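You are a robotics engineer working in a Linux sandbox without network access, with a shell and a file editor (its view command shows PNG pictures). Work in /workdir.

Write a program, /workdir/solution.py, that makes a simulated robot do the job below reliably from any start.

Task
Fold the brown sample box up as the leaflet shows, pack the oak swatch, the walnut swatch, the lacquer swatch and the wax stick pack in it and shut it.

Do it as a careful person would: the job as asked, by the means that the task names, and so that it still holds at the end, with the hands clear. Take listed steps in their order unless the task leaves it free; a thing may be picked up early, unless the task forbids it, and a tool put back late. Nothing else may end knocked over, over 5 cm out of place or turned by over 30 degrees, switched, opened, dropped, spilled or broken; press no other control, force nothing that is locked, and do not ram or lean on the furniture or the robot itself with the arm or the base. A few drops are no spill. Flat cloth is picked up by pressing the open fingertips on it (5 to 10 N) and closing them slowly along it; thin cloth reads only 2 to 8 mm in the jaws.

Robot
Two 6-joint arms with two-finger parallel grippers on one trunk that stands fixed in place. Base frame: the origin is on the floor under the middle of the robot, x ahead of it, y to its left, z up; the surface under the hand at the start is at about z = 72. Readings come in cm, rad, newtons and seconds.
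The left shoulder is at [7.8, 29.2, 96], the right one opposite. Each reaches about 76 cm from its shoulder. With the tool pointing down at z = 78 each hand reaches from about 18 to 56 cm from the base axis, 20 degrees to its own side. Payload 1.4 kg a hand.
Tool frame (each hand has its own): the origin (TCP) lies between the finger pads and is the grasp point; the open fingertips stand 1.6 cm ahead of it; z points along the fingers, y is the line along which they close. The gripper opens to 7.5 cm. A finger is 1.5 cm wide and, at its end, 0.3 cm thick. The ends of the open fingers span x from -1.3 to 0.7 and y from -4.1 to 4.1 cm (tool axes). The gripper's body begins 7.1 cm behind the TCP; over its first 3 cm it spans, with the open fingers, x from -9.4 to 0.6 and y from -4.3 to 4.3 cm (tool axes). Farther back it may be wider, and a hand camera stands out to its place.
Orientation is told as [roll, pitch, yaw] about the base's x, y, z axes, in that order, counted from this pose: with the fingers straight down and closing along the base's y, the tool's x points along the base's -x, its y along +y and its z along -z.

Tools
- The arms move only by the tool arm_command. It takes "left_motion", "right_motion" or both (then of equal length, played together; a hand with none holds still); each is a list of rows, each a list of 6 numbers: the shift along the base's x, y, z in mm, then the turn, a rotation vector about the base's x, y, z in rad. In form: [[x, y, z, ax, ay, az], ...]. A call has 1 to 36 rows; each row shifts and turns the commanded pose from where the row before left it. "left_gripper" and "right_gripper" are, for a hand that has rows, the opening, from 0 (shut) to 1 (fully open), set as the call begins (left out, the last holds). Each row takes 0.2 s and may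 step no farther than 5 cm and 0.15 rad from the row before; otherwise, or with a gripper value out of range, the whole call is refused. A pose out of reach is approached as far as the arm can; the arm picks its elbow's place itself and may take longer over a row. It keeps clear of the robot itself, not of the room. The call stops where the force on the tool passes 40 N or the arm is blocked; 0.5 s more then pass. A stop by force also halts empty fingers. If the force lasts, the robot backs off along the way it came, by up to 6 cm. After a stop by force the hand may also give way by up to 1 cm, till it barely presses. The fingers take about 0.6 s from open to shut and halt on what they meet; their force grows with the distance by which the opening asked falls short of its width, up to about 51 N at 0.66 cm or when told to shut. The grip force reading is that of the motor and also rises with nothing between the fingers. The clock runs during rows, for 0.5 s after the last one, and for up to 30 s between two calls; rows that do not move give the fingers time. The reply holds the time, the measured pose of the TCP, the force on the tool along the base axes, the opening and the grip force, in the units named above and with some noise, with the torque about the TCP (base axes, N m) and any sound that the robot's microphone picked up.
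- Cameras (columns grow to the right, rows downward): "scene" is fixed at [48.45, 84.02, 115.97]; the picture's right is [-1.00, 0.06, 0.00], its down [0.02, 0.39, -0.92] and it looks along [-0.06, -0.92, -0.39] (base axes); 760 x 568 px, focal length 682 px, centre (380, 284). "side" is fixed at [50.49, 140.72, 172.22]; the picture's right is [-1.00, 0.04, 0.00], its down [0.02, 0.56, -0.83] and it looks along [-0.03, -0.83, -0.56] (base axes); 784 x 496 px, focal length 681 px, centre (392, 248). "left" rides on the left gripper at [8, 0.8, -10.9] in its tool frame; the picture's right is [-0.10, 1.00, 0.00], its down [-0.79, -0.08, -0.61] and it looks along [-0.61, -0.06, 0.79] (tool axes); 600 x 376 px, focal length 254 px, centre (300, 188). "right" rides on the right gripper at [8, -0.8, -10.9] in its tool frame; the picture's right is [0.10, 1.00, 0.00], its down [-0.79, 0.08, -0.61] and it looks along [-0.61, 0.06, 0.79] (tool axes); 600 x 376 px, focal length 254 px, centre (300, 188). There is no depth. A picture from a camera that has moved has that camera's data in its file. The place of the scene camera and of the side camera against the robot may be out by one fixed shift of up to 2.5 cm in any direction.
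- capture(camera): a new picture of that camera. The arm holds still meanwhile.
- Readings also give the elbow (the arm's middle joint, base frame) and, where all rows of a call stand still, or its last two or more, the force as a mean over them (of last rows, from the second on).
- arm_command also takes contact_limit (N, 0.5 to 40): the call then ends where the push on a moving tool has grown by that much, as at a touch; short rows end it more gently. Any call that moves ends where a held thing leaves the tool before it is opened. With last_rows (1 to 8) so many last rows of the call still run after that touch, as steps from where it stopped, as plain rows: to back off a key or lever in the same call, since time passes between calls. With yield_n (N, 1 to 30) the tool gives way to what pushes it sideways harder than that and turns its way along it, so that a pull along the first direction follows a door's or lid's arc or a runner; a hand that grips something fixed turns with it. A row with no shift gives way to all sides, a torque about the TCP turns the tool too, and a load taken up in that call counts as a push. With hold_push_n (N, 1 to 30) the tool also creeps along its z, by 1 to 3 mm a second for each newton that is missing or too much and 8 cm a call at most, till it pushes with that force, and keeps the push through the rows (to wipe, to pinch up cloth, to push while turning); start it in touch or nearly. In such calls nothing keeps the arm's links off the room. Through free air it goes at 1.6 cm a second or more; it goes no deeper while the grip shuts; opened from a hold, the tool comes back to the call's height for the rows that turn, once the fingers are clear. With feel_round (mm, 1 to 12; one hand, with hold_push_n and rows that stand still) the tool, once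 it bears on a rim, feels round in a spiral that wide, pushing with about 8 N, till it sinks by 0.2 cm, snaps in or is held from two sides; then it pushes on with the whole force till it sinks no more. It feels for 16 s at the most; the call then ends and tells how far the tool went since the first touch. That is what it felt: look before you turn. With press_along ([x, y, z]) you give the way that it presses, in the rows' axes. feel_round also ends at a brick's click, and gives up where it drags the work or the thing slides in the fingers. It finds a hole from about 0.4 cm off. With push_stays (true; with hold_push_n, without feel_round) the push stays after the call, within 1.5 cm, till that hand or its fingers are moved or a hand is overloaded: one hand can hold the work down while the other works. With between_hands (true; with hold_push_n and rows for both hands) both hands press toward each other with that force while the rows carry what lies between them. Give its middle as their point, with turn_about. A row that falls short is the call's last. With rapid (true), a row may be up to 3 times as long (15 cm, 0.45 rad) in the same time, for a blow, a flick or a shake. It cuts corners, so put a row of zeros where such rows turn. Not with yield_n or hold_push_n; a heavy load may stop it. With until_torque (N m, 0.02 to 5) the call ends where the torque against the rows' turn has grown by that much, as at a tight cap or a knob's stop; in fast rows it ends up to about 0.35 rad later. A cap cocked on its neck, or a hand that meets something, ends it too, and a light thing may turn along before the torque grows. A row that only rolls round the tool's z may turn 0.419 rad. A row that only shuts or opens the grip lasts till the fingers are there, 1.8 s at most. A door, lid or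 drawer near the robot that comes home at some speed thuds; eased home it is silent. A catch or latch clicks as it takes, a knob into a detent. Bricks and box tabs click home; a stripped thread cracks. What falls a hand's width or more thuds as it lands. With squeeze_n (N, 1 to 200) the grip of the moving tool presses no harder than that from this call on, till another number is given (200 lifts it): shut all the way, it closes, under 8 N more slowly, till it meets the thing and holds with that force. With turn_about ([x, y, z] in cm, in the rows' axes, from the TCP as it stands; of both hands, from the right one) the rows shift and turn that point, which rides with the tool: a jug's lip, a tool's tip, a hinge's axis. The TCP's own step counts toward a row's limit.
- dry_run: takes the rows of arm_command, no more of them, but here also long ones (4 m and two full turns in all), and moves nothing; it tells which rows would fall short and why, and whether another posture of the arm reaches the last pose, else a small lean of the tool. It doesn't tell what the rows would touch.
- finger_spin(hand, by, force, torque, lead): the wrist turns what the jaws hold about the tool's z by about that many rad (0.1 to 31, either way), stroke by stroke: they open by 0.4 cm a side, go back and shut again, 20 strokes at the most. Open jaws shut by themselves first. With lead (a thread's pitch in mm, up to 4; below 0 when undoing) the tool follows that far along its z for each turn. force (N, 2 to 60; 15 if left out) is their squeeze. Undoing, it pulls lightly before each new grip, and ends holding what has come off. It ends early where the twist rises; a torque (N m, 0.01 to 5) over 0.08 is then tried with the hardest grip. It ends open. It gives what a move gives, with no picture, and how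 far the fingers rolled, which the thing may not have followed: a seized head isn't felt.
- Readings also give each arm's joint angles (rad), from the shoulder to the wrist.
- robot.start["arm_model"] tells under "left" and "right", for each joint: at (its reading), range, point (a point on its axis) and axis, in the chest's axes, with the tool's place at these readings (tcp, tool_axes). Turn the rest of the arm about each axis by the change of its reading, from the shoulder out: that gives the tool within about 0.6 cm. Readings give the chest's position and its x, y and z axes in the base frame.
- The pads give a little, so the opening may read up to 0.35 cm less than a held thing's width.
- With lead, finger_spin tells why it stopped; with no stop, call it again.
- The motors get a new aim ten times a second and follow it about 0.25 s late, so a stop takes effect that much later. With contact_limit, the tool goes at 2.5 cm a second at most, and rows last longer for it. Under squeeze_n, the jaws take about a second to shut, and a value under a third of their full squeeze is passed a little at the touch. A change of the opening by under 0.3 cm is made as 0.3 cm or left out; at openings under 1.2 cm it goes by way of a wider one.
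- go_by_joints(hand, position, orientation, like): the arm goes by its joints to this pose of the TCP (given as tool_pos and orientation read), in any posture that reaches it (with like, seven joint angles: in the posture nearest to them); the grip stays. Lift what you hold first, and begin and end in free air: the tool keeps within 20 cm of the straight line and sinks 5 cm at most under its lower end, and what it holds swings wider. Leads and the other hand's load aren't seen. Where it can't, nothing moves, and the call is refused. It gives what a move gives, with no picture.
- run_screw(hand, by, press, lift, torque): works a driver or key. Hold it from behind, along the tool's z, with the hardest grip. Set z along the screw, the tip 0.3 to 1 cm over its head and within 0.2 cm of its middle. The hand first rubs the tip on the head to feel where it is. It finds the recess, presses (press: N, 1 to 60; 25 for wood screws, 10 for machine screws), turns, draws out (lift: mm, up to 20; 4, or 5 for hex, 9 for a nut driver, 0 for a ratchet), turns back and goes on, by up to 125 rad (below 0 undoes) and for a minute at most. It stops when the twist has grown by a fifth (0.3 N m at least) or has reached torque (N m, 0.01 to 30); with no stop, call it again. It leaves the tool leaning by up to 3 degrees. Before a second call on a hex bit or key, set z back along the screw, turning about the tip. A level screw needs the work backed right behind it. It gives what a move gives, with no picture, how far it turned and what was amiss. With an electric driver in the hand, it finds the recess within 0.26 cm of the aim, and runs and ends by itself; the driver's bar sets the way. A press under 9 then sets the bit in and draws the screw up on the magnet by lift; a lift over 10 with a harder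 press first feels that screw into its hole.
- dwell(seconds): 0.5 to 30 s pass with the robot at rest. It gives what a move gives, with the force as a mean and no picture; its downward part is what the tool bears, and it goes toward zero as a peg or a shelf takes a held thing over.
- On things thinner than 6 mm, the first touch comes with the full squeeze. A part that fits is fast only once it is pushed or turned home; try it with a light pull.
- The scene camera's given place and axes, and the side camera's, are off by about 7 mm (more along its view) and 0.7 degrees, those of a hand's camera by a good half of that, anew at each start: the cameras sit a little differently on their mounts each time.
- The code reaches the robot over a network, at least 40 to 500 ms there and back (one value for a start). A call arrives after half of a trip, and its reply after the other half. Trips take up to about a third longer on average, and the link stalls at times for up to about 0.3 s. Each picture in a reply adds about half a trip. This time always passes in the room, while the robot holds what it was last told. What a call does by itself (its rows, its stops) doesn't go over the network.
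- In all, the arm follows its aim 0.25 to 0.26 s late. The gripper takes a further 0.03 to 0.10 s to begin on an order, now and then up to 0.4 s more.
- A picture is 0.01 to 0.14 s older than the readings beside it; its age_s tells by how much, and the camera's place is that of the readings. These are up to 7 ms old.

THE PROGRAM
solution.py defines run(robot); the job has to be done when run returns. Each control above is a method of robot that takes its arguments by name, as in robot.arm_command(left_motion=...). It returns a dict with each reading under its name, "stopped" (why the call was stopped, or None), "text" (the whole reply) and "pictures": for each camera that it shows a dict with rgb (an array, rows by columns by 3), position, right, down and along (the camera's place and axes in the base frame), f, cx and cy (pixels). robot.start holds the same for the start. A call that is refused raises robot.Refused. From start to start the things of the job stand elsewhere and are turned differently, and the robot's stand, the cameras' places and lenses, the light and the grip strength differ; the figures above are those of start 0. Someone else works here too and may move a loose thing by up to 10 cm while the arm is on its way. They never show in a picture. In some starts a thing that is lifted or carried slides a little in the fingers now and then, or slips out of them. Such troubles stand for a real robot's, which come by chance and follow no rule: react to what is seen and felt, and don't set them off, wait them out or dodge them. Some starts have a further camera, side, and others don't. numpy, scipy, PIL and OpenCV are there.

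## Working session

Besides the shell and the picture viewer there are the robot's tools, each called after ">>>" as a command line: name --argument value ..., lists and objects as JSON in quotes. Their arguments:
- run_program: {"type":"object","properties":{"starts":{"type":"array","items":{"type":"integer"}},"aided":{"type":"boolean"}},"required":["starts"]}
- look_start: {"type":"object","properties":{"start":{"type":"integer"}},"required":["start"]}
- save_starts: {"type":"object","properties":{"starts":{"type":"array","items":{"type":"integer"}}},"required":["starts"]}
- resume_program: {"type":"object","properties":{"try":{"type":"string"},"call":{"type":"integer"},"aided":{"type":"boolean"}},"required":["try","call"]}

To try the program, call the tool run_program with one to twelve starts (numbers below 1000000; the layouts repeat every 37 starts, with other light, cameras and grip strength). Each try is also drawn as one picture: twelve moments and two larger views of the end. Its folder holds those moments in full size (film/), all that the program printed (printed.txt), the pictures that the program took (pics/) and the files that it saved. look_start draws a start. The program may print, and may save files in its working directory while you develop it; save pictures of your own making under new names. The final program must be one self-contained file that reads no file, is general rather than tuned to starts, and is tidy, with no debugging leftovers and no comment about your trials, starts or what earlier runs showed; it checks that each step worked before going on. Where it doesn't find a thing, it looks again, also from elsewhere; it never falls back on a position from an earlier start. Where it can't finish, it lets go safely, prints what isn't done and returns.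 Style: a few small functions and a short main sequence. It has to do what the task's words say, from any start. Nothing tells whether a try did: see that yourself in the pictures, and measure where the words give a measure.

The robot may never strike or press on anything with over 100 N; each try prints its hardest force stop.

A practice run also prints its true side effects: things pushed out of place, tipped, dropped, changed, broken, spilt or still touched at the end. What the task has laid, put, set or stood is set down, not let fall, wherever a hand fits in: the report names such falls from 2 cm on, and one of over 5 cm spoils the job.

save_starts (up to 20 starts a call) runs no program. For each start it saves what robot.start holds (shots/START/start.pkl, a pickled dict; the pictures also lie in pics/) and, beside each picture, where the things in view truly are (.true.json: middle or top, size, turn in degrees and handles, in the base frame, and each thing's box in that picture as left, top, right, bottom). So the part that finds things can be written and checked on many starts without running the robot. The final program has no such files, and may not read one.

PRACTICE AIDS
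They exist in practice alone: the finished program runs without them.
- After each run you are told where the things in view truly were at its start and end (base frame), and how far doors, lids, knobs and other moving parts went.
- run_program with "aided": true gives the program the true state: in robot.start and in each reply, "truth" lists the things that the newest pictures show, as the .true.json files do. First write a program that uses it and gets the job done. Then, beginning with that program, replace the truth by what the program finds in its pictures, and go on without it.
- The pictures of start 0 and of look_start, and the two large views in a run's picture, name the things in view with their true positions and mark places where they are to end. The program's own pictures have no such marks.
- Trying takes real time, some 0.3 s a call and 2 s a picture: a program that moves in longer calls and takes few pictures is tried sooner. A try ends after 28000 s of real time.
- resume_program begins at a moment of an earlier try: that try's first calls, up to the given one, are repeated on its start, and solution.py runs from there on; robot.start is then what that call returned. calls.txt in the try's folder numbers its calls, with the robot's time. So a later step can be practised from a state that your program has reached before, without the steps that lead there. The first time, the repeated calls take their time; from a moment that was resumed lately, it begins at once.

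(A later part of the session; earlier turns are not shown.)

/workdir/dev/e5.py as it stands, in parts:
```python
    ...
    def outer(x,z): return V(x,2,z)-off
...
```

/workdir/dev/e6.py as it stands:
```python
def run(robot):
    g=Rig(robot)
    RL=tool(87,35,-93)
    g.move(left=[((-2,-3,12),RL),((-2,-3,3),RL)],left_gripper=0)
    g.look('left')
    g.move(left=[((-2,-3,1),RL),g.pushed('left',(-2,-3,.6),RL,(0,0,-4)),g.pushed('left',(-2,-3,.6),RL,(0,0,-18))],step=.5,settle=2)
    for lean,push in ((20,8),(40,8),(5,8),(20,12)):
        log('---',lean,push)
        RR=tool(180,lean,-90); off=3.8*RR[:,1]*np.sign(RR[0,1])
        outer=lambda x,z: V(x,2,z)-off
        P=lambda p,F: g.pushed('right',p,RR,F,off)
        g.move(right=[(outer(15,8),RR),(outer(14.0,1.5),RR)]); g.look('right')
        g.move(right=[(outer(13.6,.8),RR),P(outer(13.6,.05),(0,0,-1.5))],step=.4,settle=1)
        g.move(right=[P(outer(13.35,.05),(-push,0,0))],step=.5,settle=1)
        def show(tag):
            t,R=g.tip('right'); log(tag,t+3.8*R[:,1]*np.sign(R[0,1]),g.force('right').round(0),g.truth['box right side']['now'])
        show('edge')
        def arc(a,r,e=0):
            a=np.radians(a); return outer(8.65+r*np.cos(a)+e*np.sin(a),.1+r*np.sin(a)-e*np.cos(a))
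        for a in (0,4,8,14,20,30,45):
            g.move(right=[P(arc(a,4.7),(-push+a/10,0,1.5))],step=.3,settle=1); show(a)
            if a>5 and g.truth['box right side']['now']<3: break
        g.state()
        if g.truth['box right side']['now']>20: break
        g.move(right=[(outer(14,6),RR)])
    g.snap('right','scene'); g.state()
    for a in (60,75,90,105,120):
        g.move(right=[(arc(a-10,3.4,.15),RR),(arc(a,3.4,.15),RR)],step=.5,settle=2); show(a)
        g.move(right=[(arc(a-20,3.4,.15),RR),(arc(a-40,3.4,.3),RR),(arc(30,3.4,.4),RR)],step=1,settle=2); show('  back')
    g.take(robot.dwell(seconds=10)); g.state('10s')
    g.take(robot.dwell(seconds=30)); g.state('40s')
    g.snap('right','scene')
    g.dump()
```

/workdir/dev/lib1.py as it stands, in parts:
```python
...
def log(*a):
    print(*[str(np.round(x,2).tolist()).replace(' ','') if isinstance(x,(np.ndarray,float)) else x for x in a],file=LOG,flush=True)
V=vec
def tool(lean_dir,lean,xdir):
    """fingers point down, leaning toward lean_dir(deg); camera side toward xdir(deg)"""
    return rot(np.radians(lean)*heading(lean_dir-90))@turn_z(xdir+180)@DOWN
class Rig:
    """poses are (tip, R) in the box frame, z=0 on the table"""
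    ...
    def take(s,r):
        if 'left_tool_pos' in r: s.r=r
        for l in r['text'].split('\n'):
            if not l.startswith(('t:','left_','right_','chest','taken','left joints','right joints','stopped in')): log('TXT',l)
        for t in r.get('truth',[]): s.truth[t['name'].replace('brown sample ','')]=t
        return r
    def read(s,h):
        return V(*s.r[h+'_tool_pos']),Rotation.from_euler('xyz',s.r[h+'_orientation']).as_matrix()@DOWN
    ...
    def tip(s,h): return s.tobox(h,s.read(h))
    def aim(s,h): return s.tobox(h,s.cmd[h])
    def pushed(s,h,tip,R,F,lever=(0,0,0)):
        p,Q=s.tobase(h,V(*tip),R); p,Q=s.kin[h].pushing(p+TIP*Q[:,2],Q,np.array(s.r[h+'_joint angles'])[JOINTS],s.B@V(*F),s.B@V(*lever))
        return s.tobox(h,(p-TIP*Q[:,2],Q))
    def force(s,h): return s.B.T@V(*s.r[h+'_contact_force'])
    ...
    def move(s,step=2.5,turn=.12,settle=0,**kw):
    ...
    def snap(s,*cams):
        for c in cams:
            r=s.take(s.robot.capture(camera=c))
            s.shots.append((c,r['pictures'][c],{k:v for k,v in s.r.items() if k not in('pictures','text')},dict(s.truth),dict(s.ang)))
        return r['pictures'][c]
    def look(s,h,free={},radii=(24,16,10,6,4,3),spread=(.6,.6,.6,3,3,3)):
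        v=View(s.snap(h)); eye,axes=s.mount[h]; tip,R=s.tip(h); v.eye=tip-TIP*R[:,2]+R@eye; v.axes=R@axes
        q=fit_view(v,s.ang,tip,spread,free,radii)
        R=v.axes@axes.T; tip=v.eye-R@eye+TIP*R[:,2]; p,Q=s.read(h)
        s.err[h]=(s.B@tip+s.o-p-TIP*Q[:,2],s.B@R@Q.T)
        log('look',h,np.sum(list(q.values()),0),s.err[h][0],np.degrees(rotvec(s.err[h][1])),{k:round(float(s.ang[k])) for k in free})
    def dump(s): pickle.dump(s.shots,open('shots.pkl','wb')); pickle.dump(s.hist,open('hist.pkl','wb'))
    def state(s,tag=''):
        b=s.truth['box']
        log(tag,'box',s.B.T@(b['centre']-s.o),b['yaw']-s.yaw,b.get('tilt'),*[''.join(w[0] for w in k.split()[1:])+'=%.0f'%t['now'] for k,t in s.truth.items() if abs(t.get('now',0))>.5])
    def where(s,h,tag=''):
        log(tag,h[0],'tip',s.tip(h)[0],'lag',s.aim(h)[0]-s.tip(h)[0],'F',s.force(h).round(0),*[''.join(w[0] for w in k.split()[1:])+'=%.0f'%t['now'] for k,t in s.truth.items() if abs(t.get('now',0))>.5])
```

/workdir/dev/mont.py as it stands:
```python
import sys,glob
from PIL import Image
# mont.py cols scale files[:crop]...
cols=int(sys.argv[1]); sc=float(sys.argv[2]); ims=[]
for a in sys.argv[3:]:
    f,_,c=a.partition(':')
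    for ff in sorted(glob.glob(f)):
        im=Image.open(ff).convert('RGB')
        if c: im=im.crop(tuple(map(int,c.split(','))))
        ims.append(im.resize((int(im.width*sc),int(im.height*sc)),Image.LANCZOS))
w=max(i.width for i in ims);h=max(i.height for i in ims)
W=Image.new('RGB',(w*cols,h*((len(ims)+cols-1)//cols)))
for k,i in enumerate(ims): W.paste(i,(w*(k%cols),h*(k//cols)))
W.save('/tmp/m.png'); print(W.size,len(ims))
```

```bash
cd /workdir; R=$(dev/last); cat $R/log.txt; python3 dev/mont.py 3 .8 "$R/pics/0[1-9]?_right.png" "$R/pics/0[1-9]?_scene.png:100,50,700,426"
```

```text
TXT left hand out of reach, approached as far as the arm can: row 27 (row 27: the arm would meet the other arm; short by 1.0 cm and 0.0 rad)
look left [236,253] [0.17,0.66,-0.45] [1.11,0.7,-0.64] {}
TXT left hand out of reach, approached as far as the arm can: row 1 (row 1: the arm would meet the other arm; short by 0.3 cm and 0.0 rad)
--- 20 8
look right [163,165] [0.35,-0.15,0.43] [1.77,-0.42,-3.62] {}
edge [8.03,4.03,1.82] [-1.0,1.0,1.0] -0.0
0 [7.88,3.97,2.02] [-1.0,1.0,-0.0] -0.0
4 [7.93,3.92,2.38] [-0.0,0.0,-1.0] -0.0
8 [8.04,3.83,2.6] [-1.0,2.0,-2.0] -0.0
 box [-0.85,0.04,0.2] -1.0 0
--- 40 8
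look right [162,176] [-0.3,-0.9,0.63] [2.25,0.37,-2.18] {}
edge [9.76,3.53,2.21] [-0.0,-0.0,-0.0] -0.0
0 [9.45,3.6,2.58] [-0.0,1.0,-1.0] -0.0
4 [9.33,3.77,2.99] [-0.0,0.0,0.0] -0.0
8 [9.47,3.61,3.16] [0.0,0.0,-1.0] -0.0
 box [-1.06,0.13,0.2] -1.0 0
--- 5 8
look right [126,152] [-0.34,-0.93,0.18] [1.46,-1.04,-3.09] {}
edge [7.47,3.63,0.82] [-0.0,1.0,-0.0] -0.0
0 [7.31,3.62,1.0] [1.0,-0.0,-0.0] -0.0
4 [7.33,3.62,1.38] [-1.0,-0.0,-1.0] -0.0
8 [7.67,3.42,1.63] [0.0,0.0,0.0] -0.0
 box [-4.09,0.36,0.2] -3.0 0
--- 20 12
look right [160,165] [-2.1,-3.29,0.35] [1.73,-0.41,-0.84] {}
edge [4.95,4.32,3.67] [0.0,1.0,-1.0] -0.0
0 [4.68,4.34,4.0] [-0.0,-0.0,-1.0] -0.0
4 [4.68,4.42,4.27] [-1.0,1.0,-2.0] -0.0
8 [4.91,4.15,4.43] [-2.0,1.0,-2.0] -0.0
 box [-4.37,0.37,0.2] -4.0 0
 box [-4.37,0.37,0.2] -4.0 0
60 [10.52,1.98,2.95] [0.0,-1.0,0.0] -0.0
  back [11.89,1.74,1.26] [0.0,-0.0,-0.0] -0.0
75 [9.77,1.87,3.14] [-0.0,-0.0,1.0] -0.0
  back [11.73,1.89,1.54] [-0.0,-1.0,1.0] -0.0
90 [8.81,1.82,3.51] [1.0,-0.0,0.0] -0.0
  back [11.69,1.9,1.47] [1.0,-1.0,-0.0] -0.0
105 [7.84,1.94,3.41] [2.0,-1.0,-1.0] -0.0
  back [11.71,1.78,1.46] [0.0,-1.0,0.0] -0.0
120 [7.09,1.89,3.26] [1.0,0.0,-1.0] -0.0
  back [11.79,1.86,1.31] [-0.0,0.0,1.0] -0.0
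10s box [-4.37,0.37,0.2] -4.0 0
40s box [-4.37,0.37,0.2] -4.0 0
(1440, 900) 7
```

```bash
cd /workdir
sed -i 's/g.move(left=\[((-2,-3,12),RL),((-2,-3,3),RL)\],left_gripper=0)/g.move(left=[((-2,-3,12),RL),((-2,-3,3),RL)],right=[((14,2,10),tool(180,20,-90))],left_gripper=0)/' dev/e6.py; dev/mk dev/e6.py
```

```text
(no output)
```

>>> run_program --starts '[34]' --aided true

```text
start 34: the program ran to its end; ended at 139 s after 51 calls; force stops 0; side effects: samples is still touched; picture: runs/011_start34/film.png
truly, at the start (base frame, cm): brown sample box middle [45.2, -12.7, 72.1], turned -132.0 degrees; oak swatch middle [58.6, 12.5, 72.9], turned 31.0 degrees; brown sample box inside top [45.3, -12.8, 72.3], turned -132.0 degrees; walnut swatch middle [72.6, 20.4, 72.9], turned 53.0 degrees; lacquer swatch middle [65.1, -4.2, 72.9], turned 175.0 degrees; wax stick pack middle [71.1, 5.6, 72.9], turned -149.0 degrees; brown sample box right front ear middle [30.2, -13.9, 72.1], turned to -0.0 degrees (shut 90.0, open 0.0); brown sample box right side middle [37.8, -20.8, 72.1], turned to 0.0 degrees (shut 90.0, open 0.0); brown sample box front wall middle [37.8, -5.9, 72.1], turned to -0.0 degrees (shut 90.0, open 0.0); brown sample box wall top middle [35.8, -4.1, 72.1], turned to -0.0 degrees (shut 90.0, open 0.0); brown sample box inner wall middle [33.9, -2.4, 72.1], turned to 0.0 degrees (shut 90.0, open 0.0); brown sample box right back ear middle [45.2, -27.5, 72.1], turned to 0.0 degrees (shut 90.0, open 0.0); brown sample box back wall middle [52.6, -19.5, 72.1], turned to -0.0 degrees (shut 90.0, open 0.0); brown sample box left front ear middle [45.1, 2.3, 72.1], turned to -0.0 degrees (shut 90.0, open 0.0); brown sample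 box left side middle [52.6, -4.6, 72.1], turned to 0.0 degrees (shut 90.0, open 0.0); brown sample box left back ear middle [60.0, -11.3, 72.1], turned to 0.0 degrees (shut 90.0, open 0.0)
truly, at the end (base frame, cm): brown sample box middle [47.9, -9.8, 72.1], turned -134.0 degrees; oak swatch middle [58.6, 12.5, 72.9], turned 31.0 degrees; brown sample box inside top [48.0, -9.9, 72.3], turned -134.0 degrees; walnut swatch middle [72.6, 20.4, 72.9], turned 53.0 degrees; lacquer swatch middle [65.7, -3.7, 72.9], turned 177.0 degrees; wax stick pack middle [71.1, 5.6, 72.9], turned -149.0 degrees; brown sample box right side middle [40.2, -17.7, 72.1], turned to -0.0 degrees (shut 90.0, open 0.0); brown sample box front wall middle [40.7, -2.8, 72.1], turned to -0.0 degrees (shut 90.0, open 0.0); brown sample box right back ear middle [47.4, -24.6, 72.2], turned to 0.0 degrees (shut 90.0, open 0.0); brown sample box wall top middle [38.7, -0.9, 72.1], turned to 0.0 degrees (shut 90.0, open 0.0); brown sample box right front ear middle [32.9, -10.5, 72.2], turned to 0.0 degrees (shut 90.0, open 0.0); brown sample box inner wall middle [36.8, 0.9, 72.2], turned to 0.0 degrees (shut 90.0, open 0.0); brown sample box back wall middle [55.1, -16.7, 72.1], turned to -0.0 degrees (shut 90.0, open 0.0); brown sample box left side middle [55.5, -1.8, 72.2], turned to 0.0 degrees (shut 90.0, open 0.0); brown sample box left front ear middle [48.2, 5.3, 72.2], turned to 0.0 degrees (shut 90.0, open 0.0); brown sample box right lid wing middle [55.2, -30.7, 72.2], turned to 0.0 degrees (shut 90.0, open 0.0)
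truly, parts that move: brown sample box right front ear turns from 90 (shut) to 0 (open) degrees: -0 at the start, -0 to -0 on the way, 0 at the end; brown sample box right side turns from 90 (shut) to 0 (open) degrees: 0 at the start, 0 to 0 on the way, -0 at the end; brown sample box front wall turns from 90 (shut) to 0 (open) degrees: -0 at the start, -0 to -0 on the way, -0 at the end; brown sample box wall top turns from 90 (shut) to 0 (open) degrees: -0 at the start, -0 to -0 on the way, 0 at the end; brown sample box inner wall turns from 90 (shut) to 0 (open) degrees: 0 at the start, 0 to 0 on the way, 0 at the end; brown sample box right back ear turns from 90 (shut) to 0 (open) degrees: 0 at the start, 0 to 0 on the way, 0 at the end; brown sample box back wall turns from 90 (shut) to 0 (open) degrees: -0 at the start, -0 to -0 on the way, -0 at the end; brown sample box left front ear turns from 90 (shut) to 0 (open) degrees: -0 at the start, -0 to -0 on the way, 0 at the end
```

```bash
cd /workdir; R=$(dev/last); cat $R/log.txt; python3 dev/mont.py 3 .8 "$R/pics/0[1-9]?_right.png" "$R/pics/0[1-9]?_scene.png:100,50,700,426"
```

```text
look left [245,295] [0.1,0.76,-0.36] [0.96,0.68,-0.85] {}
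TXT stops so far: 1
STOP stopped in row 36 (left hand): the arm was blocked (hand on something outside); the commanded pose is now the measured one
--- 20 8
TXT stops so far: 1
look right [148,156] [0.3,-0.1,0.42] [1.73,-0.45,-3.56] {}
TXT stops so far: 1
TXT stops so far: 1
edge [8.1,3.86,1.8] [0.0,0.0,-0.0] -0.0
TXT stops so far: 1
0 [7.77,3.96,2.12] [-0.0,-0.0,-1.0] -0.0
TXT stops so far: 1
4 [7.82,3.87,2.41] [-1.0,-0.0,-1.0] -0.0
TXT stops so far: 1
8 [8.03,3.79,2.67] [-0.0,1.0,-0.0] -0.0
 box [-0.84,0.19,0.2] 0.0 0
TXT stops so far: 1
--- 40 8
TXT stops so far: 1
look right [152,180] [-0.55,-0.63,0.61] [2.26,0.37,-3.52] {}
TXT stops so far: 1
TXT stops so far: 1
edge [9.7,3.56,2.32] [-0.0,0.0,0.0] -0.0
TXT stops so far: 1
0 [9.5,3.52,2.62] [-1.0,1.0,-1.0] -0.0
TXT stops so far: 1
4 [9.52,3.49,2.96] [0.0,0.0,-1.0] -0.0
TXT stops so far: 1
8 [9.55,3.49,3.19] [-0.0,0.0,0.0] -0.0
 box [-0.98,0.19,0.1] 0.0 0
TXT stops so far: 1
--- 5 8
TXT stops so far: 1
look right [127,152] [-0.49,-0.6,0.21] [1.53,-1.0,-4.74] {}
TXT stops so far: 1
TXT stops so far: 1
edge [7.19,3.7,1.03] [-1.0,-1.0,-1.0] -0.0
TXT stops so far: 1
0 [7.16,3.66,1.12] [0.0,0.0,-0.0] -0.0
TXT stops so far: 1
4 [7.23,3.61,1.51] [-0.0,1.0,-0.0] -0.0
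TXT stops so far: 1
8 [7.66,3.37,1.64] [1.0,1.0,-1.0] -0.0
 box [-3.46,0.11,0.1] 0.0 0
TXT stops so far: 1
--- 20 12
TXT stops so far: 1
look right [140,150] [-2.09,-2.57,0.31] [1.54,-0.61,-3.77] {}
TXT stops so far: 1
TXT stops so far: 1
edge [5.07,4.33,3.52] [-1.0,-0.0,0.0] -0.0
TXT stops so far: 1
0 [4.73,4.39,3.87] [-0.0,1.0,-1.0] -0.0
TXT stops so far: 1
4 [4.85,4.4,4.08] [1.0,-0.0,0.0] -0.0
TXT stops so far: 1
8 [5.22,4.07,4.08] [1.0,0.0,-0.0] -0.0
 box [-4.04,-0.0,0.1] -2.0 0
TXT stops so far: 1
 box [-4.04,-0.0,0.1] -2.0 0
TXT stops so far: 1
60 [10.42,1.82,2.97] [1.0,-0.0,0.0] -0.0
TXT stops so far: 1
  back [11.71,1.64,1.33] [-0.0,-1.0,1.0] -0.0
TXT stops so far: 1
75 [9.84,1.68,2.98] [1.0,-0.0,-0.0] -0.0
TXT stops so far: 1
  back [11.63,1.81,1.48] [0.0,-1.0,-0.0] -0.0
TXT stops so far: 1
90 [8.8,1.82,3.56] [1.0,-0.0,-0.0] -0.0
TXT stops so far: 1
  back [11.72,1.74,1.46] [-0.0,-0.0,1.0] -0.0
TXT stops so far: 1
105 [7.81,1.77,3.43] [1.0,-0.0,-0.0] -0.0
TXT stops so far: 1
  back [11.64,1.83,1.57] [-0.0,0.0,0.0] -0.0
TXT stops so far: 1
120 [7.01,1.85,3.24] [0.0,0.0,0.0] -0.0
TXT stops so far: 1
  back [11.7,1.71,1.28] [-1.0,-0.0,0.0] -0.0
TXT stops so far: 1
10s box [-3.96,0.07,0.1] -2.0 0
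TXT stops so far: 1
40s box [-3.96,0.07,0.1] -2.0 0
(1440, 900) 7
```

```bash
cd /workdir
sed -i "s/'stopped in'))/'stopped in','stops so'))/" dev/lib1.py
python3 - <<'E'
s=open('dev/e6.py').read()
s=s.replace("(0,0,-18))],step=.5,settle=2)","(0,0,-13))],step=1,settle=2); g.where('left'); hp=g.tip('left')[0]\n    HL=lambda f: [g.pushed('left',hp,RL,(f,0,-13))]")
s=s.replace("g.move(right=[P(outer(13.35,.05),(-push,0,0))],step=.5,settle=1)","g.move(right=[P(outer(13.35,.05),(-push,0,0))],left=HL(push*.6),step=.7,settle=1)")
s=s.replace("g.move(right=[(outer(14,6),RR)])","g.move(right=[(outer(14,6),RR)],left=HL(0))")
s=s.replace("    g.snap('right','scene'); g.state()\n","    g.snap('right','scene'); g.state()\n    if g.truth['box right side']['now']<20: return g.dump()\n    g.move(right=[(arc(50,4,.15),RR)],left=HL(0))\n")
open('dev/e6.py','w').write(s)
E
dev/mk dev/e6.py
```

```text
(no output)
```

>>> run_program --starts '[34]' --aided true

```text
start 34: the program ran to its end; ended at 64 s after 39 calls; force stops 0; side effects: samples is still touched; picture: runs/012_start34/film.png
truly, at the start (base frame, cm): brown sample box middle [45.2, -12.7, 72.1], turned -132.0 degrees; oak swatch middle [58.6, 12.5, 72.9], turned 31.0 degrees; brown sample box inside top [45.3, -12.8, 72.3], turned -132.0 degrees; walnut swatch middle [72.6, 20.4, 72.9], turned 53.0 degrees; lacquer swatch middle [65.1, -4.2, 72.9], turned 175.0 degrees; wax stick pack middle [71.1, 5.6, 72.9], turned -149.0 degrees; brown sample box right front ear middle [30.2, -13.9, 72.1], turned to -0.0 degrees (shut 90.0, open 0.0); brown sample box right side middle [37.8, -20.8, 72.1], turned to 0.0 degrees (shut 90.0, open 0.0); brown sample box front wall middle [37.8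, -5.9, 72.1], turned to -0.0 degrees (shut 90.0, open 0.0); brown sample box wall top middle [35.8, -4.1, 72.1], turned to -0.0 degrees (shut 90.0, open 0.0); brown sample box inner wall middle [33.9, -2.4, 72.1], turned to 0.0 degrees (shut 90.0, open 0.0); brown sample box right back ear middle [45.2, -27.5, 72.1], turned to 0.0 degrees (shut 90.0, open 0.0); brown sample box back wall middle [52.6, -19.5, 72.1], turned to -0.0 degrees (shut 90.0, open 0.0); brown sample box left front ear middle [45.1, 2.3, 72.1], turned to -0.0 degrees (shut 90.0, open 0.0); brown sample box left side middle [52.6, -4.6, 72.1], turned to 0.0 degrees (shut 90.0, open 0.0); brown sample box left back ear middle [60.0, -11.3, 72.1], turned to 0.0 degrees (shut 90.0, open 0.0)
truly, at the end (base frame, cm): brown sample box middle [46.1, -11.6, 72.1], turned -126.0 degrees; oak swatch middle [58.6, 12.5, 72.9], turned 31.0 degrees; brown sample box inside top [46.3, -11.7, 72.3], turned -126.0 degrees; walnut swatch middle [72.6, 20.4, 72.9], turned 53.0 degrees; lacquer swatch middle [65.1, -4.2, 72.9], turned 175.0 degrees; wax stick pack middle [71.1, 5.6, 72.9], turned -149.0 degrees; brown sample box front wall middle [38.0, -5.8, 72.2], turned to 0.1 degrees (shut 90.0, open 0.0); brown sample box wall top middle [35.8, -4.2, 72.2], turned to -0.0 degrees (shut 90.0, open 0.0); brown sample box right side middle [39.7, -20.6, 72.2], turned to 0.0 degrees (shut 90.0, open 0.0); brown sample box inner wall middle [33.6, -2.7, 72.2], turned to -0.0 degrees (shut 90.0, open 0.0); brown sample box left side middle [52.5, -2.7, 72.2], turned to 0.0 degrees (shut 90.0, open 0.0); brown sample box left front ear middle [44.2, 3.3, 72.2], turned to 0.0 degrees (shut 90.0, open 0.0); brown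 sample box right back ear middle [47.8, -26.4, 72.2], turned to 0.0 degrees (shut 90.0, open 0.0); brown sample box right front ear middle [31.4, -14.6, 72.2], turned to 0.0 degrees (shut 90.0, open 0.0); brown sample box back wall middle [54.3, -17.5, 72.1], turned to 0.0 degrees (shut 90.0, open 0.0); brown sample box left back ear middle [60.6, -8.5, 72.2], turned to 0.0 degrees (shut 90.0, open 0.0)
truly, parts that move: brown sample box right front ear turns from 90 (shut) to 0 (open) degrees: -0 at the start, -0 to -0 on the way, 0 at the end; brown sample box right side turns from 90 (shut) to 0 (open) degrees: 0 at the start, 0 to 9.3 on the way, 0 at the end; brown sample box front wall turns from 90 (shut) to 0 (open) degrees: -0 at the start, -0 to 0.1 on the way, 0.1 at the end; brown sample box wall top turns from 90 (shut) to 0 (open) degrees: -0 at the start, -0 to -0 on the way, -0 at the end; brown sample box inner wall turns from 90 (shut) to 0 (open) degrees: 0 at the start, 0 to 0 on the way, -0 at the end; brown sample box right back ear turns from 90 (shut) to 0 (open) degrees: 0 at the start, 0 to 0 on the way, 0 at the end; brown sample box back wall turns from 90 (shut) to 0 (open) degrees: -0 at the start, -0 to -0 on the way, 0 at the end; brown sample box left front ear turns from 90 (shut) to 0 (open) degrees: -0 at the start, -0 to -0 on the way, 0 at the end
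```

```bash
cd /workdir; R=$(dev/last); cat $R/log.txt; python3 dev/mont.py 3 .8 "$R/pics/0[1-9]?_right.png" "$R/pics/0[1-9]?_scene.png:100,50,700,426"
```

```text
look left [244,299] [0.15,0.81,-0.37] [0.9,0.66,-0.78] {}
 l tip [-2.08,-3.61,0.28] lag [-0.53,-7.49,-6.57] F [-1.0,-0.0,13.0]
--- 20 8
look right [151,158] [0.32,-0.06,0.41] [1.83,-0.45,-3.37] {}
edge [12.62,2.44,0.23] [6.0,1.0,-0.0] 0.0
0 [12.39,2.42,0.33] [6.0,1.0,-0.0] 0.0
4 [9.05,3.55,1.5] [0.0,-0.0,-1.0] 0.9
8 [8.37,3.93,2.51] [-0.0,-1.0,-0.0] 0.9
 box [-0.49,0.1,0.1] 2.0 0 rs=1
--- 40 8
look right [159,185] [-0.65,-0.26,0.62] [2.25,0.26,-5.63] {}
edge [10.68,3.26,1.47] [1.0,0.0,1.0] -0.0
0 [9.59,3.51,2.45] [-0.0,-0.0,-0.0] -0.0
4 [9.46,3.63,2.81] [-1.0,-0.0,-1.0] -0.0
8 [9.69,3.37,3.05] [0.0,0.0,1.0] -0.0
 box [-0.49,0.1,0.1] 2.0 0
--- 5 8
look right [126,150] [-0.46,-0.21,0.21] [1.52,-0.99,-6.74] {}
edge [12.93,2.26,0.1] [8.0,0.0,-1.0] 0.4
0 [12.84,2.32,0.16] [8.0,1.0,-2.0] 0.8
4 [12.86,2.34,0.25] [6.0,1.0,-1.0] 2.0
8 [12.8,2.36,0.52] [5.0,2.0,-1.0] 4.9
14 [12.78,2.39,0.86] [5.0,1.0,-3.0] 9.3
20 [9.26,3.21,2.2] [0.0,-1.0,-0.0] -0.0
 box [-0.71,0.04,0.1] 4.0 0
--- 20 12
look right [139,149] [-0.87,-0.33,0.33] [1.68,-0.6,-7.72] {}
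edge [12.1,2.75,0.27] [10.0,1.0,-0.0] 1.1
0 [5.56,4.53,3.23] [0.0,1.0,0.0] 0.0
4 [5.44,4.5,3.43] [-0.0,2.0,-1.0] 0.0
8 [5.64,4.34,3.64] [1.0,-1.0,0.0] 0.0
 box [-1.42,-0.07,0.1] 6.0 0
 box [-1.42,-0.07,0.1] 6.0 0
(1440, 600) 5
```

```bash
cd /workdir
cat > dev/e7.py <<'E'
def run(robot):
    g=Rig(robot)
    RL=tool(87,20,-93); Y=0
    def pose(px,lam,w,P,z=.3):
        R=tool(180,lam,-90); u=R[:,1]*np.sign(R[0,1]); off=(w/2+.15)*u
        return g.pushed('right',V(px,Y,z)+off,R,(0,0,-P),-off)
    def show(tag):
        t,R=g.tip('right'); u=R[:,1]*np.sign(R[0,1]); w=g.r['right_gripper_width']
        log(tag,'in',t-(w/2+.15)*u,'out',t+w/2*u,'w',w,g.r['right_grasp_force'],g.force('right').round(0),g.truth['box right side']['now'])
    g.move(left=[((-8,-25,20),RL)],right=[pose(6.3,3,7.5,0,8),pose(6.3,3,7.5,0,2)],left_gripper=0); g.look('right')
    g.move(right=[pose(6.3,3,7.5,0,.6),pose(6.3,3,7.5,20)],step=.4,settle=2); show('down')
    g.move(right=[pose(6.3,3,7,20)],right_gripper=0,squeeze_n=12,settle=8); show('shut'); g.snap('right')
    w=g.r['right_gripper_width']; t,R=g.tip('right'); px=(t-(w/2+.15)*R[:,1]*np.sign(R[0,1]))[0]
    for lam in (0,-3,-6,-10,-15,-20,-25,-30):
        g.move(right=[pose(px,lam,g.r['right_gripper_width'],20)],turn=.03,settle=1); show(lam)
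    g.snap('right','scene'); g.state()
    g.move(right=[pose(px,-30,7,5)],right_gripper=1,settle=3); show('open')
    g.move(right=[((10,0,8),tool(180,0,-90))]); g.state()
    RR=tool(180,20,-90); off=3.8*RR[:,1]*np.sign(RR[0,1])
    def arc(a,r,e=0):
        a=np.radians(a); return V(8.65+r*np.cos(a)+e*np.sin(a),0,.15+r*np.sin(a)-e*np.cos(a))-off
    g.move(left=[((-6,-3,12),RL),((-6,-3,3),RL)],right=[(arc(45,8),RR),(arc(8,6),RR)]); g.look('left')
    g.move(left=[((-6,-3,1),RL),g.pushed('left',(-6,-3,.4),RL,(0,0,-13))],step=.7,settle=2); g.where('left')
    g.look('right',{'sideR':40})
    g.move(right=[(arc(3,5.5),RR),(arc(5,4.5),RR),(arc(20,4),RR),(arc(40,3.8,.15),RR)],step=.5); show('under')
    for a in (60,75,90,105,120,135):
        g.move(right=[(arc(a-20,3.6,.15),RR),(arc(a-10,3.6,.15),RR),(arc(a,3.6,.15),RR)],step=.5,settle=2); show(a); log(g.aim('right')[0]-g.tip('right')[0])
        g.move(right=[(arc(a-20,3.6,.15),RR),(arc(a-40,3.6,.3),RR),(arc(20,3.6,.4),RR)],step=1,settle=2); g.state('  back')
    g.take(robot.dwell(seconds=10)); g.state('10s')
    g.take(robot.dwell(seconds=30)); g.state('40s')
    g.snap('right','scene')
    g.dump()
E
dev/mk dev/e7.py
```

```text
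(no output)
```

>>> run_program --starts '[34]' --aided true

```text
start 34: the program ran to its end; ended at 115 s after 38 calls; force stops 0; side effects: samples is still touched; picture: runs/013_start34/film.png
truly, at the start (base frame, cm): brown sample box middle [45.2, -12.7, 72.1], turned -132.0 degrees; oak swatch middle [58.6, 12.5, 72.9], turned 31.0 degrees; brown sample box inside top [45.3, -12.8, 72.3], turned -132.0 degrees; walnut swatch middle [72.6, 20.4, 72.9], turned 53.0 degrees; lacquer swatch middle [65.1, -4.2, 72.9], turned 175.0 degrees; wax stick pack middle [71.1, 5.6, 72.9], turned -149.0 degrees; brown sample box right front ear middle [30.2, -13.9, 72.1], turned to -0.0 degrees (shut 90.0, open 0.0); brown sample box right side middle [37.8, -20.8, 72.1], turned to 0.0 degrees (shut 90.0, open 0.0); brown sample box front wall middle [37.8, -5.9, 72.1], turned to -0.0 degrees (shut 90.0, open 0.0); brown sample box wall top middle [35.8, -4.1, 72.1], turned to -0.0 degrees (shut 90.0, open 0.0); brown sample box inner wall middle [33.9, -2.4, 72.1], turned to 0.0 degrees (shut 90.0, open 0.0); brown sample box right back ear middle [45.2, -27.5, 72.1], turned to 0.0 degrees (shut 90.0, open 0.0); brown sample box back wall middle [52.6, -19.5, 72.1], turned to -0.0 degrees (shut 90.0, open 0.0); brown sample box left front ear middle [45.1, 2.3, 72.1], turned to -0.0 degrees (shut 90.0, open 0.0); brown sample box left side middle [52.6, -4.6, 72.1], turned to 0.0 degrees (shut 90.0, open 0.0); brown sample box left back ear middle [60.0, -11.3, 72.1], turned to 0.0 degrees (shut 90.0, open 0.0)
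truly, at the end (base frame, cm): brown sample box middle [45.0, -13.0, 72.1], turned -132.0 degrees; oak swatch middle [58.6, 12.5, 72.9], turned 31.0 degrees; brown sample box inside top [45.2, -13.1, 72.3], turned -132.0 degrees; walnut swatch middle [72.6, 20.4, 72.9], turned 53.0 degrees; lacquer swatch middle [65.1, -4.2, 72.9], turned 175.0 degrees; wax stick pack middle [71.1, 5.6, 72.9], turned -149.0 degrees; brown sample box right side middle [37.6, -21.1, 72.2], turned to 0.1 degrees (shut 90.0, open 0.0); brown sample box left side middle [52.5, -4.9, 72.1], turned to 0.0 degrees (shut 90.0, open 0.0); brown sample box left front ear middle [44.9, 2.0, 72.2], turned to 0.0 degrees (shut 90.0, open 0.0); brown sample box front wall middle [37.6, -6.2, 72.2], turned to 0.1 degrees (shut 90.0, open 0.0); brown sample box wall top middle [35.6, -4.4, 72.2], turned to -0.0 degrees (shut 90.0, open 0.0); brown sample box right back ear middle [45.0, -27.8, 72.2], turned to 0.1 degrees (shut 90.0, open 0.0); brown sample box right front ear middle [30.1, -14.2, 72.2], turned to 0.0 degrees (shut 90.0, open 0.0); brown sample box inner wall middle [33.7, -2.6, 72.2], turned to -0.0 degrees (shut 90.0, open 0.0); brown sample box back wall middle [52.4, -19.8, 72.1], turned to 0.0 degrees (shut 90.0, open 0.0); brown sample box left back ear middle [59.8, -11.6, 72.2], turned to 0.0 degrees (shut 90.0, open 0.0)
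truly, parts that move: brown sample box right front ear turns from 90 (shut) to 0 (open) degrees: -0 at the start, -0 to -0 on the way, 0 at the end; brown sample box right side turns from 90 (shut) to 0 (open) degrees: 0 at the start, 0 to 10.1 on the way, 0.1 at the end; brown sample box front wall turns from 90 (shut) to 0 (open) degrees: -0 at the start, -0 to 0.1 on the way, 0.1 at the end; brown sample box wall top turns from 90 (shut) to 0 (open) degrees: -0 at the start, -0 to -0 on the way, -0 at the end; brown sample box inner wall turns from 90 (shut) to 0 (open) degrees: 0 at the start, 0 to 0 on the way, -0 at the end; brown sample box right back ear turns from 90 (shut) to 0 (open) degrees: 0 at the start, 0 to 0.1 on the way, 0.1 at the end; brown sample box back wall turns from 90 (shut) to 0 (open) degrees: -0 at the start, -0 to -0 on the way, 0 at the end; brown sample box left front ear turns from 90 (shut) to 0 (open) degrees: -0 at the start, -0 to -0 on the way, 0 at the end
```

```bash
cd /workdir; R=$(dev/last); cat $R/log.txt; python3 dev/mont.py 3 .8 "$R/pics/0[1-9]?_right.png" "$R/pics/0[1-9]?_scene.png:100,50,700,426"
```

```text
look right [163,176] [0.34,0.04,0.2] [1.27,-0.92,-3.72] {}
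down in [6.9,-0.1,0.21] out [14.55,-0.1,0.02] w 7.5 0.0 [1.0,-0.0,21.0] 0.0
shut in [7.11,-0.08,0.19] out [13.59,-0.1,-0.02] w 6.33 11.7 [2.0,0.0,21.0] 0.2
0 in [7.11,-0.09,0.25] out [13.59,-0.1,0.21] w 6.33 10.9 [1.0,1.0,20.0] 2.3
-3 in [7.08,-0.03,0.26] out [13.52,-0.04,0.53] w 6.3 10.4 [3.0,1.0,20.0] 6.1
-6 in [7.08,-0.03,0.34] out [13.48,-0.04,0.92] w 6.28 9.0 [3.0,0.0,20.0] 10.1
-10 in [7.35,0.09,0.43] out [11.95,0.06,1.13] w 4.5 0.0 [-1.0,1.0,21.0] 0.1
-15 in [7.47,0.2,0.49] out [9.75,0.17,1.03] w 2.2 0.0 [-1.0,-1.0,20.0] 0.1
-20 in [7.46,0.28,0.57] out [7.6,0.28,0.62] w 0.0 15.1 [0.0,0.0,21.0] 0.1
-25 in [7.31,0.27,0.63] out [7.44,0.26,0.69] w 0.0 15.3 [2.0,1.0,22.0] 0.1
-30 in [7.24,0.27,0.72] out [7.37,0.27,0.79] w 0.0 15.2 [1.0,0.0,22.0] 0.1
 box [0.43,0.12,0.1] 0.0 0
open in [7.43,0.18,0.98] out [13.88,0.27,4.98] w 7.45 0.1 [-0.0,1.0,9.0] 0.1
 box [0.36,0.05,0.2] 0.0 0
look left [176,186] [0.27,1.0,-0.29] [0.72,0.92,-0.53] {}
 l tip [-6.03,-3.73,0.19] lag [-0.02,-4.95,-5.53] F [-0.0,0.0,12.0]
look right [160,175] [0.45,0.32,0.5] [1.59,-0.18,-3.39] {'sideR': 2}
under in [4.63,-0.18,4.74] out [11.8,-0.19,2.15] w 7.47 0.0 [0.0,-0.0,0.0] 0.1
60 in [3.52,-0.2,5.46] out [10.68,-0.21,2.87] w 7.47 0.0 [0.0,0.0,-1.0] 0.1
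[-0.16,0.21,0.35]
  back box [0.36,0.05,0.1] 0.0 0
75 in [2.55,-0.16,6.05] out [9.7,-0.16,3.43] w 7.47 0.1 [1.0,-1.0,-1.0] 0.1
[-0.04,0.16,0.17]
  back box [0.36,0.05,0.1] 0.0 0
90 in [1.47,0.01,6.45] out [8.61,0.02,3.79] w 7.47 0.0 [1.0,-0.0,1.0] 0.1
[0.12,-0.02,-0.05]
  back box [0.36,0.05,0.1] 0.0 0
105 in [0.55,-0.02,6.41] out [7.69,-0.01,3.75] w 7.47 0.0 [1.0,0.0,0.0] 0.1
[0.1,0.01,-0.09]
  back box [0.36,0.05,0.1] 0.0 0
120 in [-0.36,-0.04,6.04] out [6.79,-0.03,3.39] w 7.47 0.1 [0.0,0.0,-0.0] 0.1
[0.12,0.04,-0.04]
  back box [0.36,0.05,0.1] 0.0 0
135 in [-1.03,-0.13,5.38] out [6.13,-0.13,2.77] w 7.47 0.0 [1.0,1.0,0.0] 0.1
[0.02,0.13,0.05]
  back box [0.36,0.05,0.1] 0.0 0
10s box [0.36,0.05,0.1] 0.0 0
40s box [0.36,0.05,0.1] 0.0 0
(1440, 600) 5
```

```bash
cd /workdir; ls; wc -l src/*.py dev/*.py
```

```text
__pycache__
dev
pics
runs
shots
solution.py
src
start0
   44 src/a_base.py
  137 src/b_model.py
  126 src/c_view.py
   48 src/d_kin.py
   24 dev/common.py
   16 dev/dbg.py
   10 dev/e1.py
   30 dev/e2.py
   13 dev/e3.py
   10 dev/e4.py
   22 dev/e5.py
   36 dev/e6.py
   32 dev/e7.py
   32 dev/kin.py
   60 dev/lib0.py
   82 dev/lib1.py
   14 dev/mont.py
   51 dev/outl.py
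   17 dev/top.py
  804 total
```

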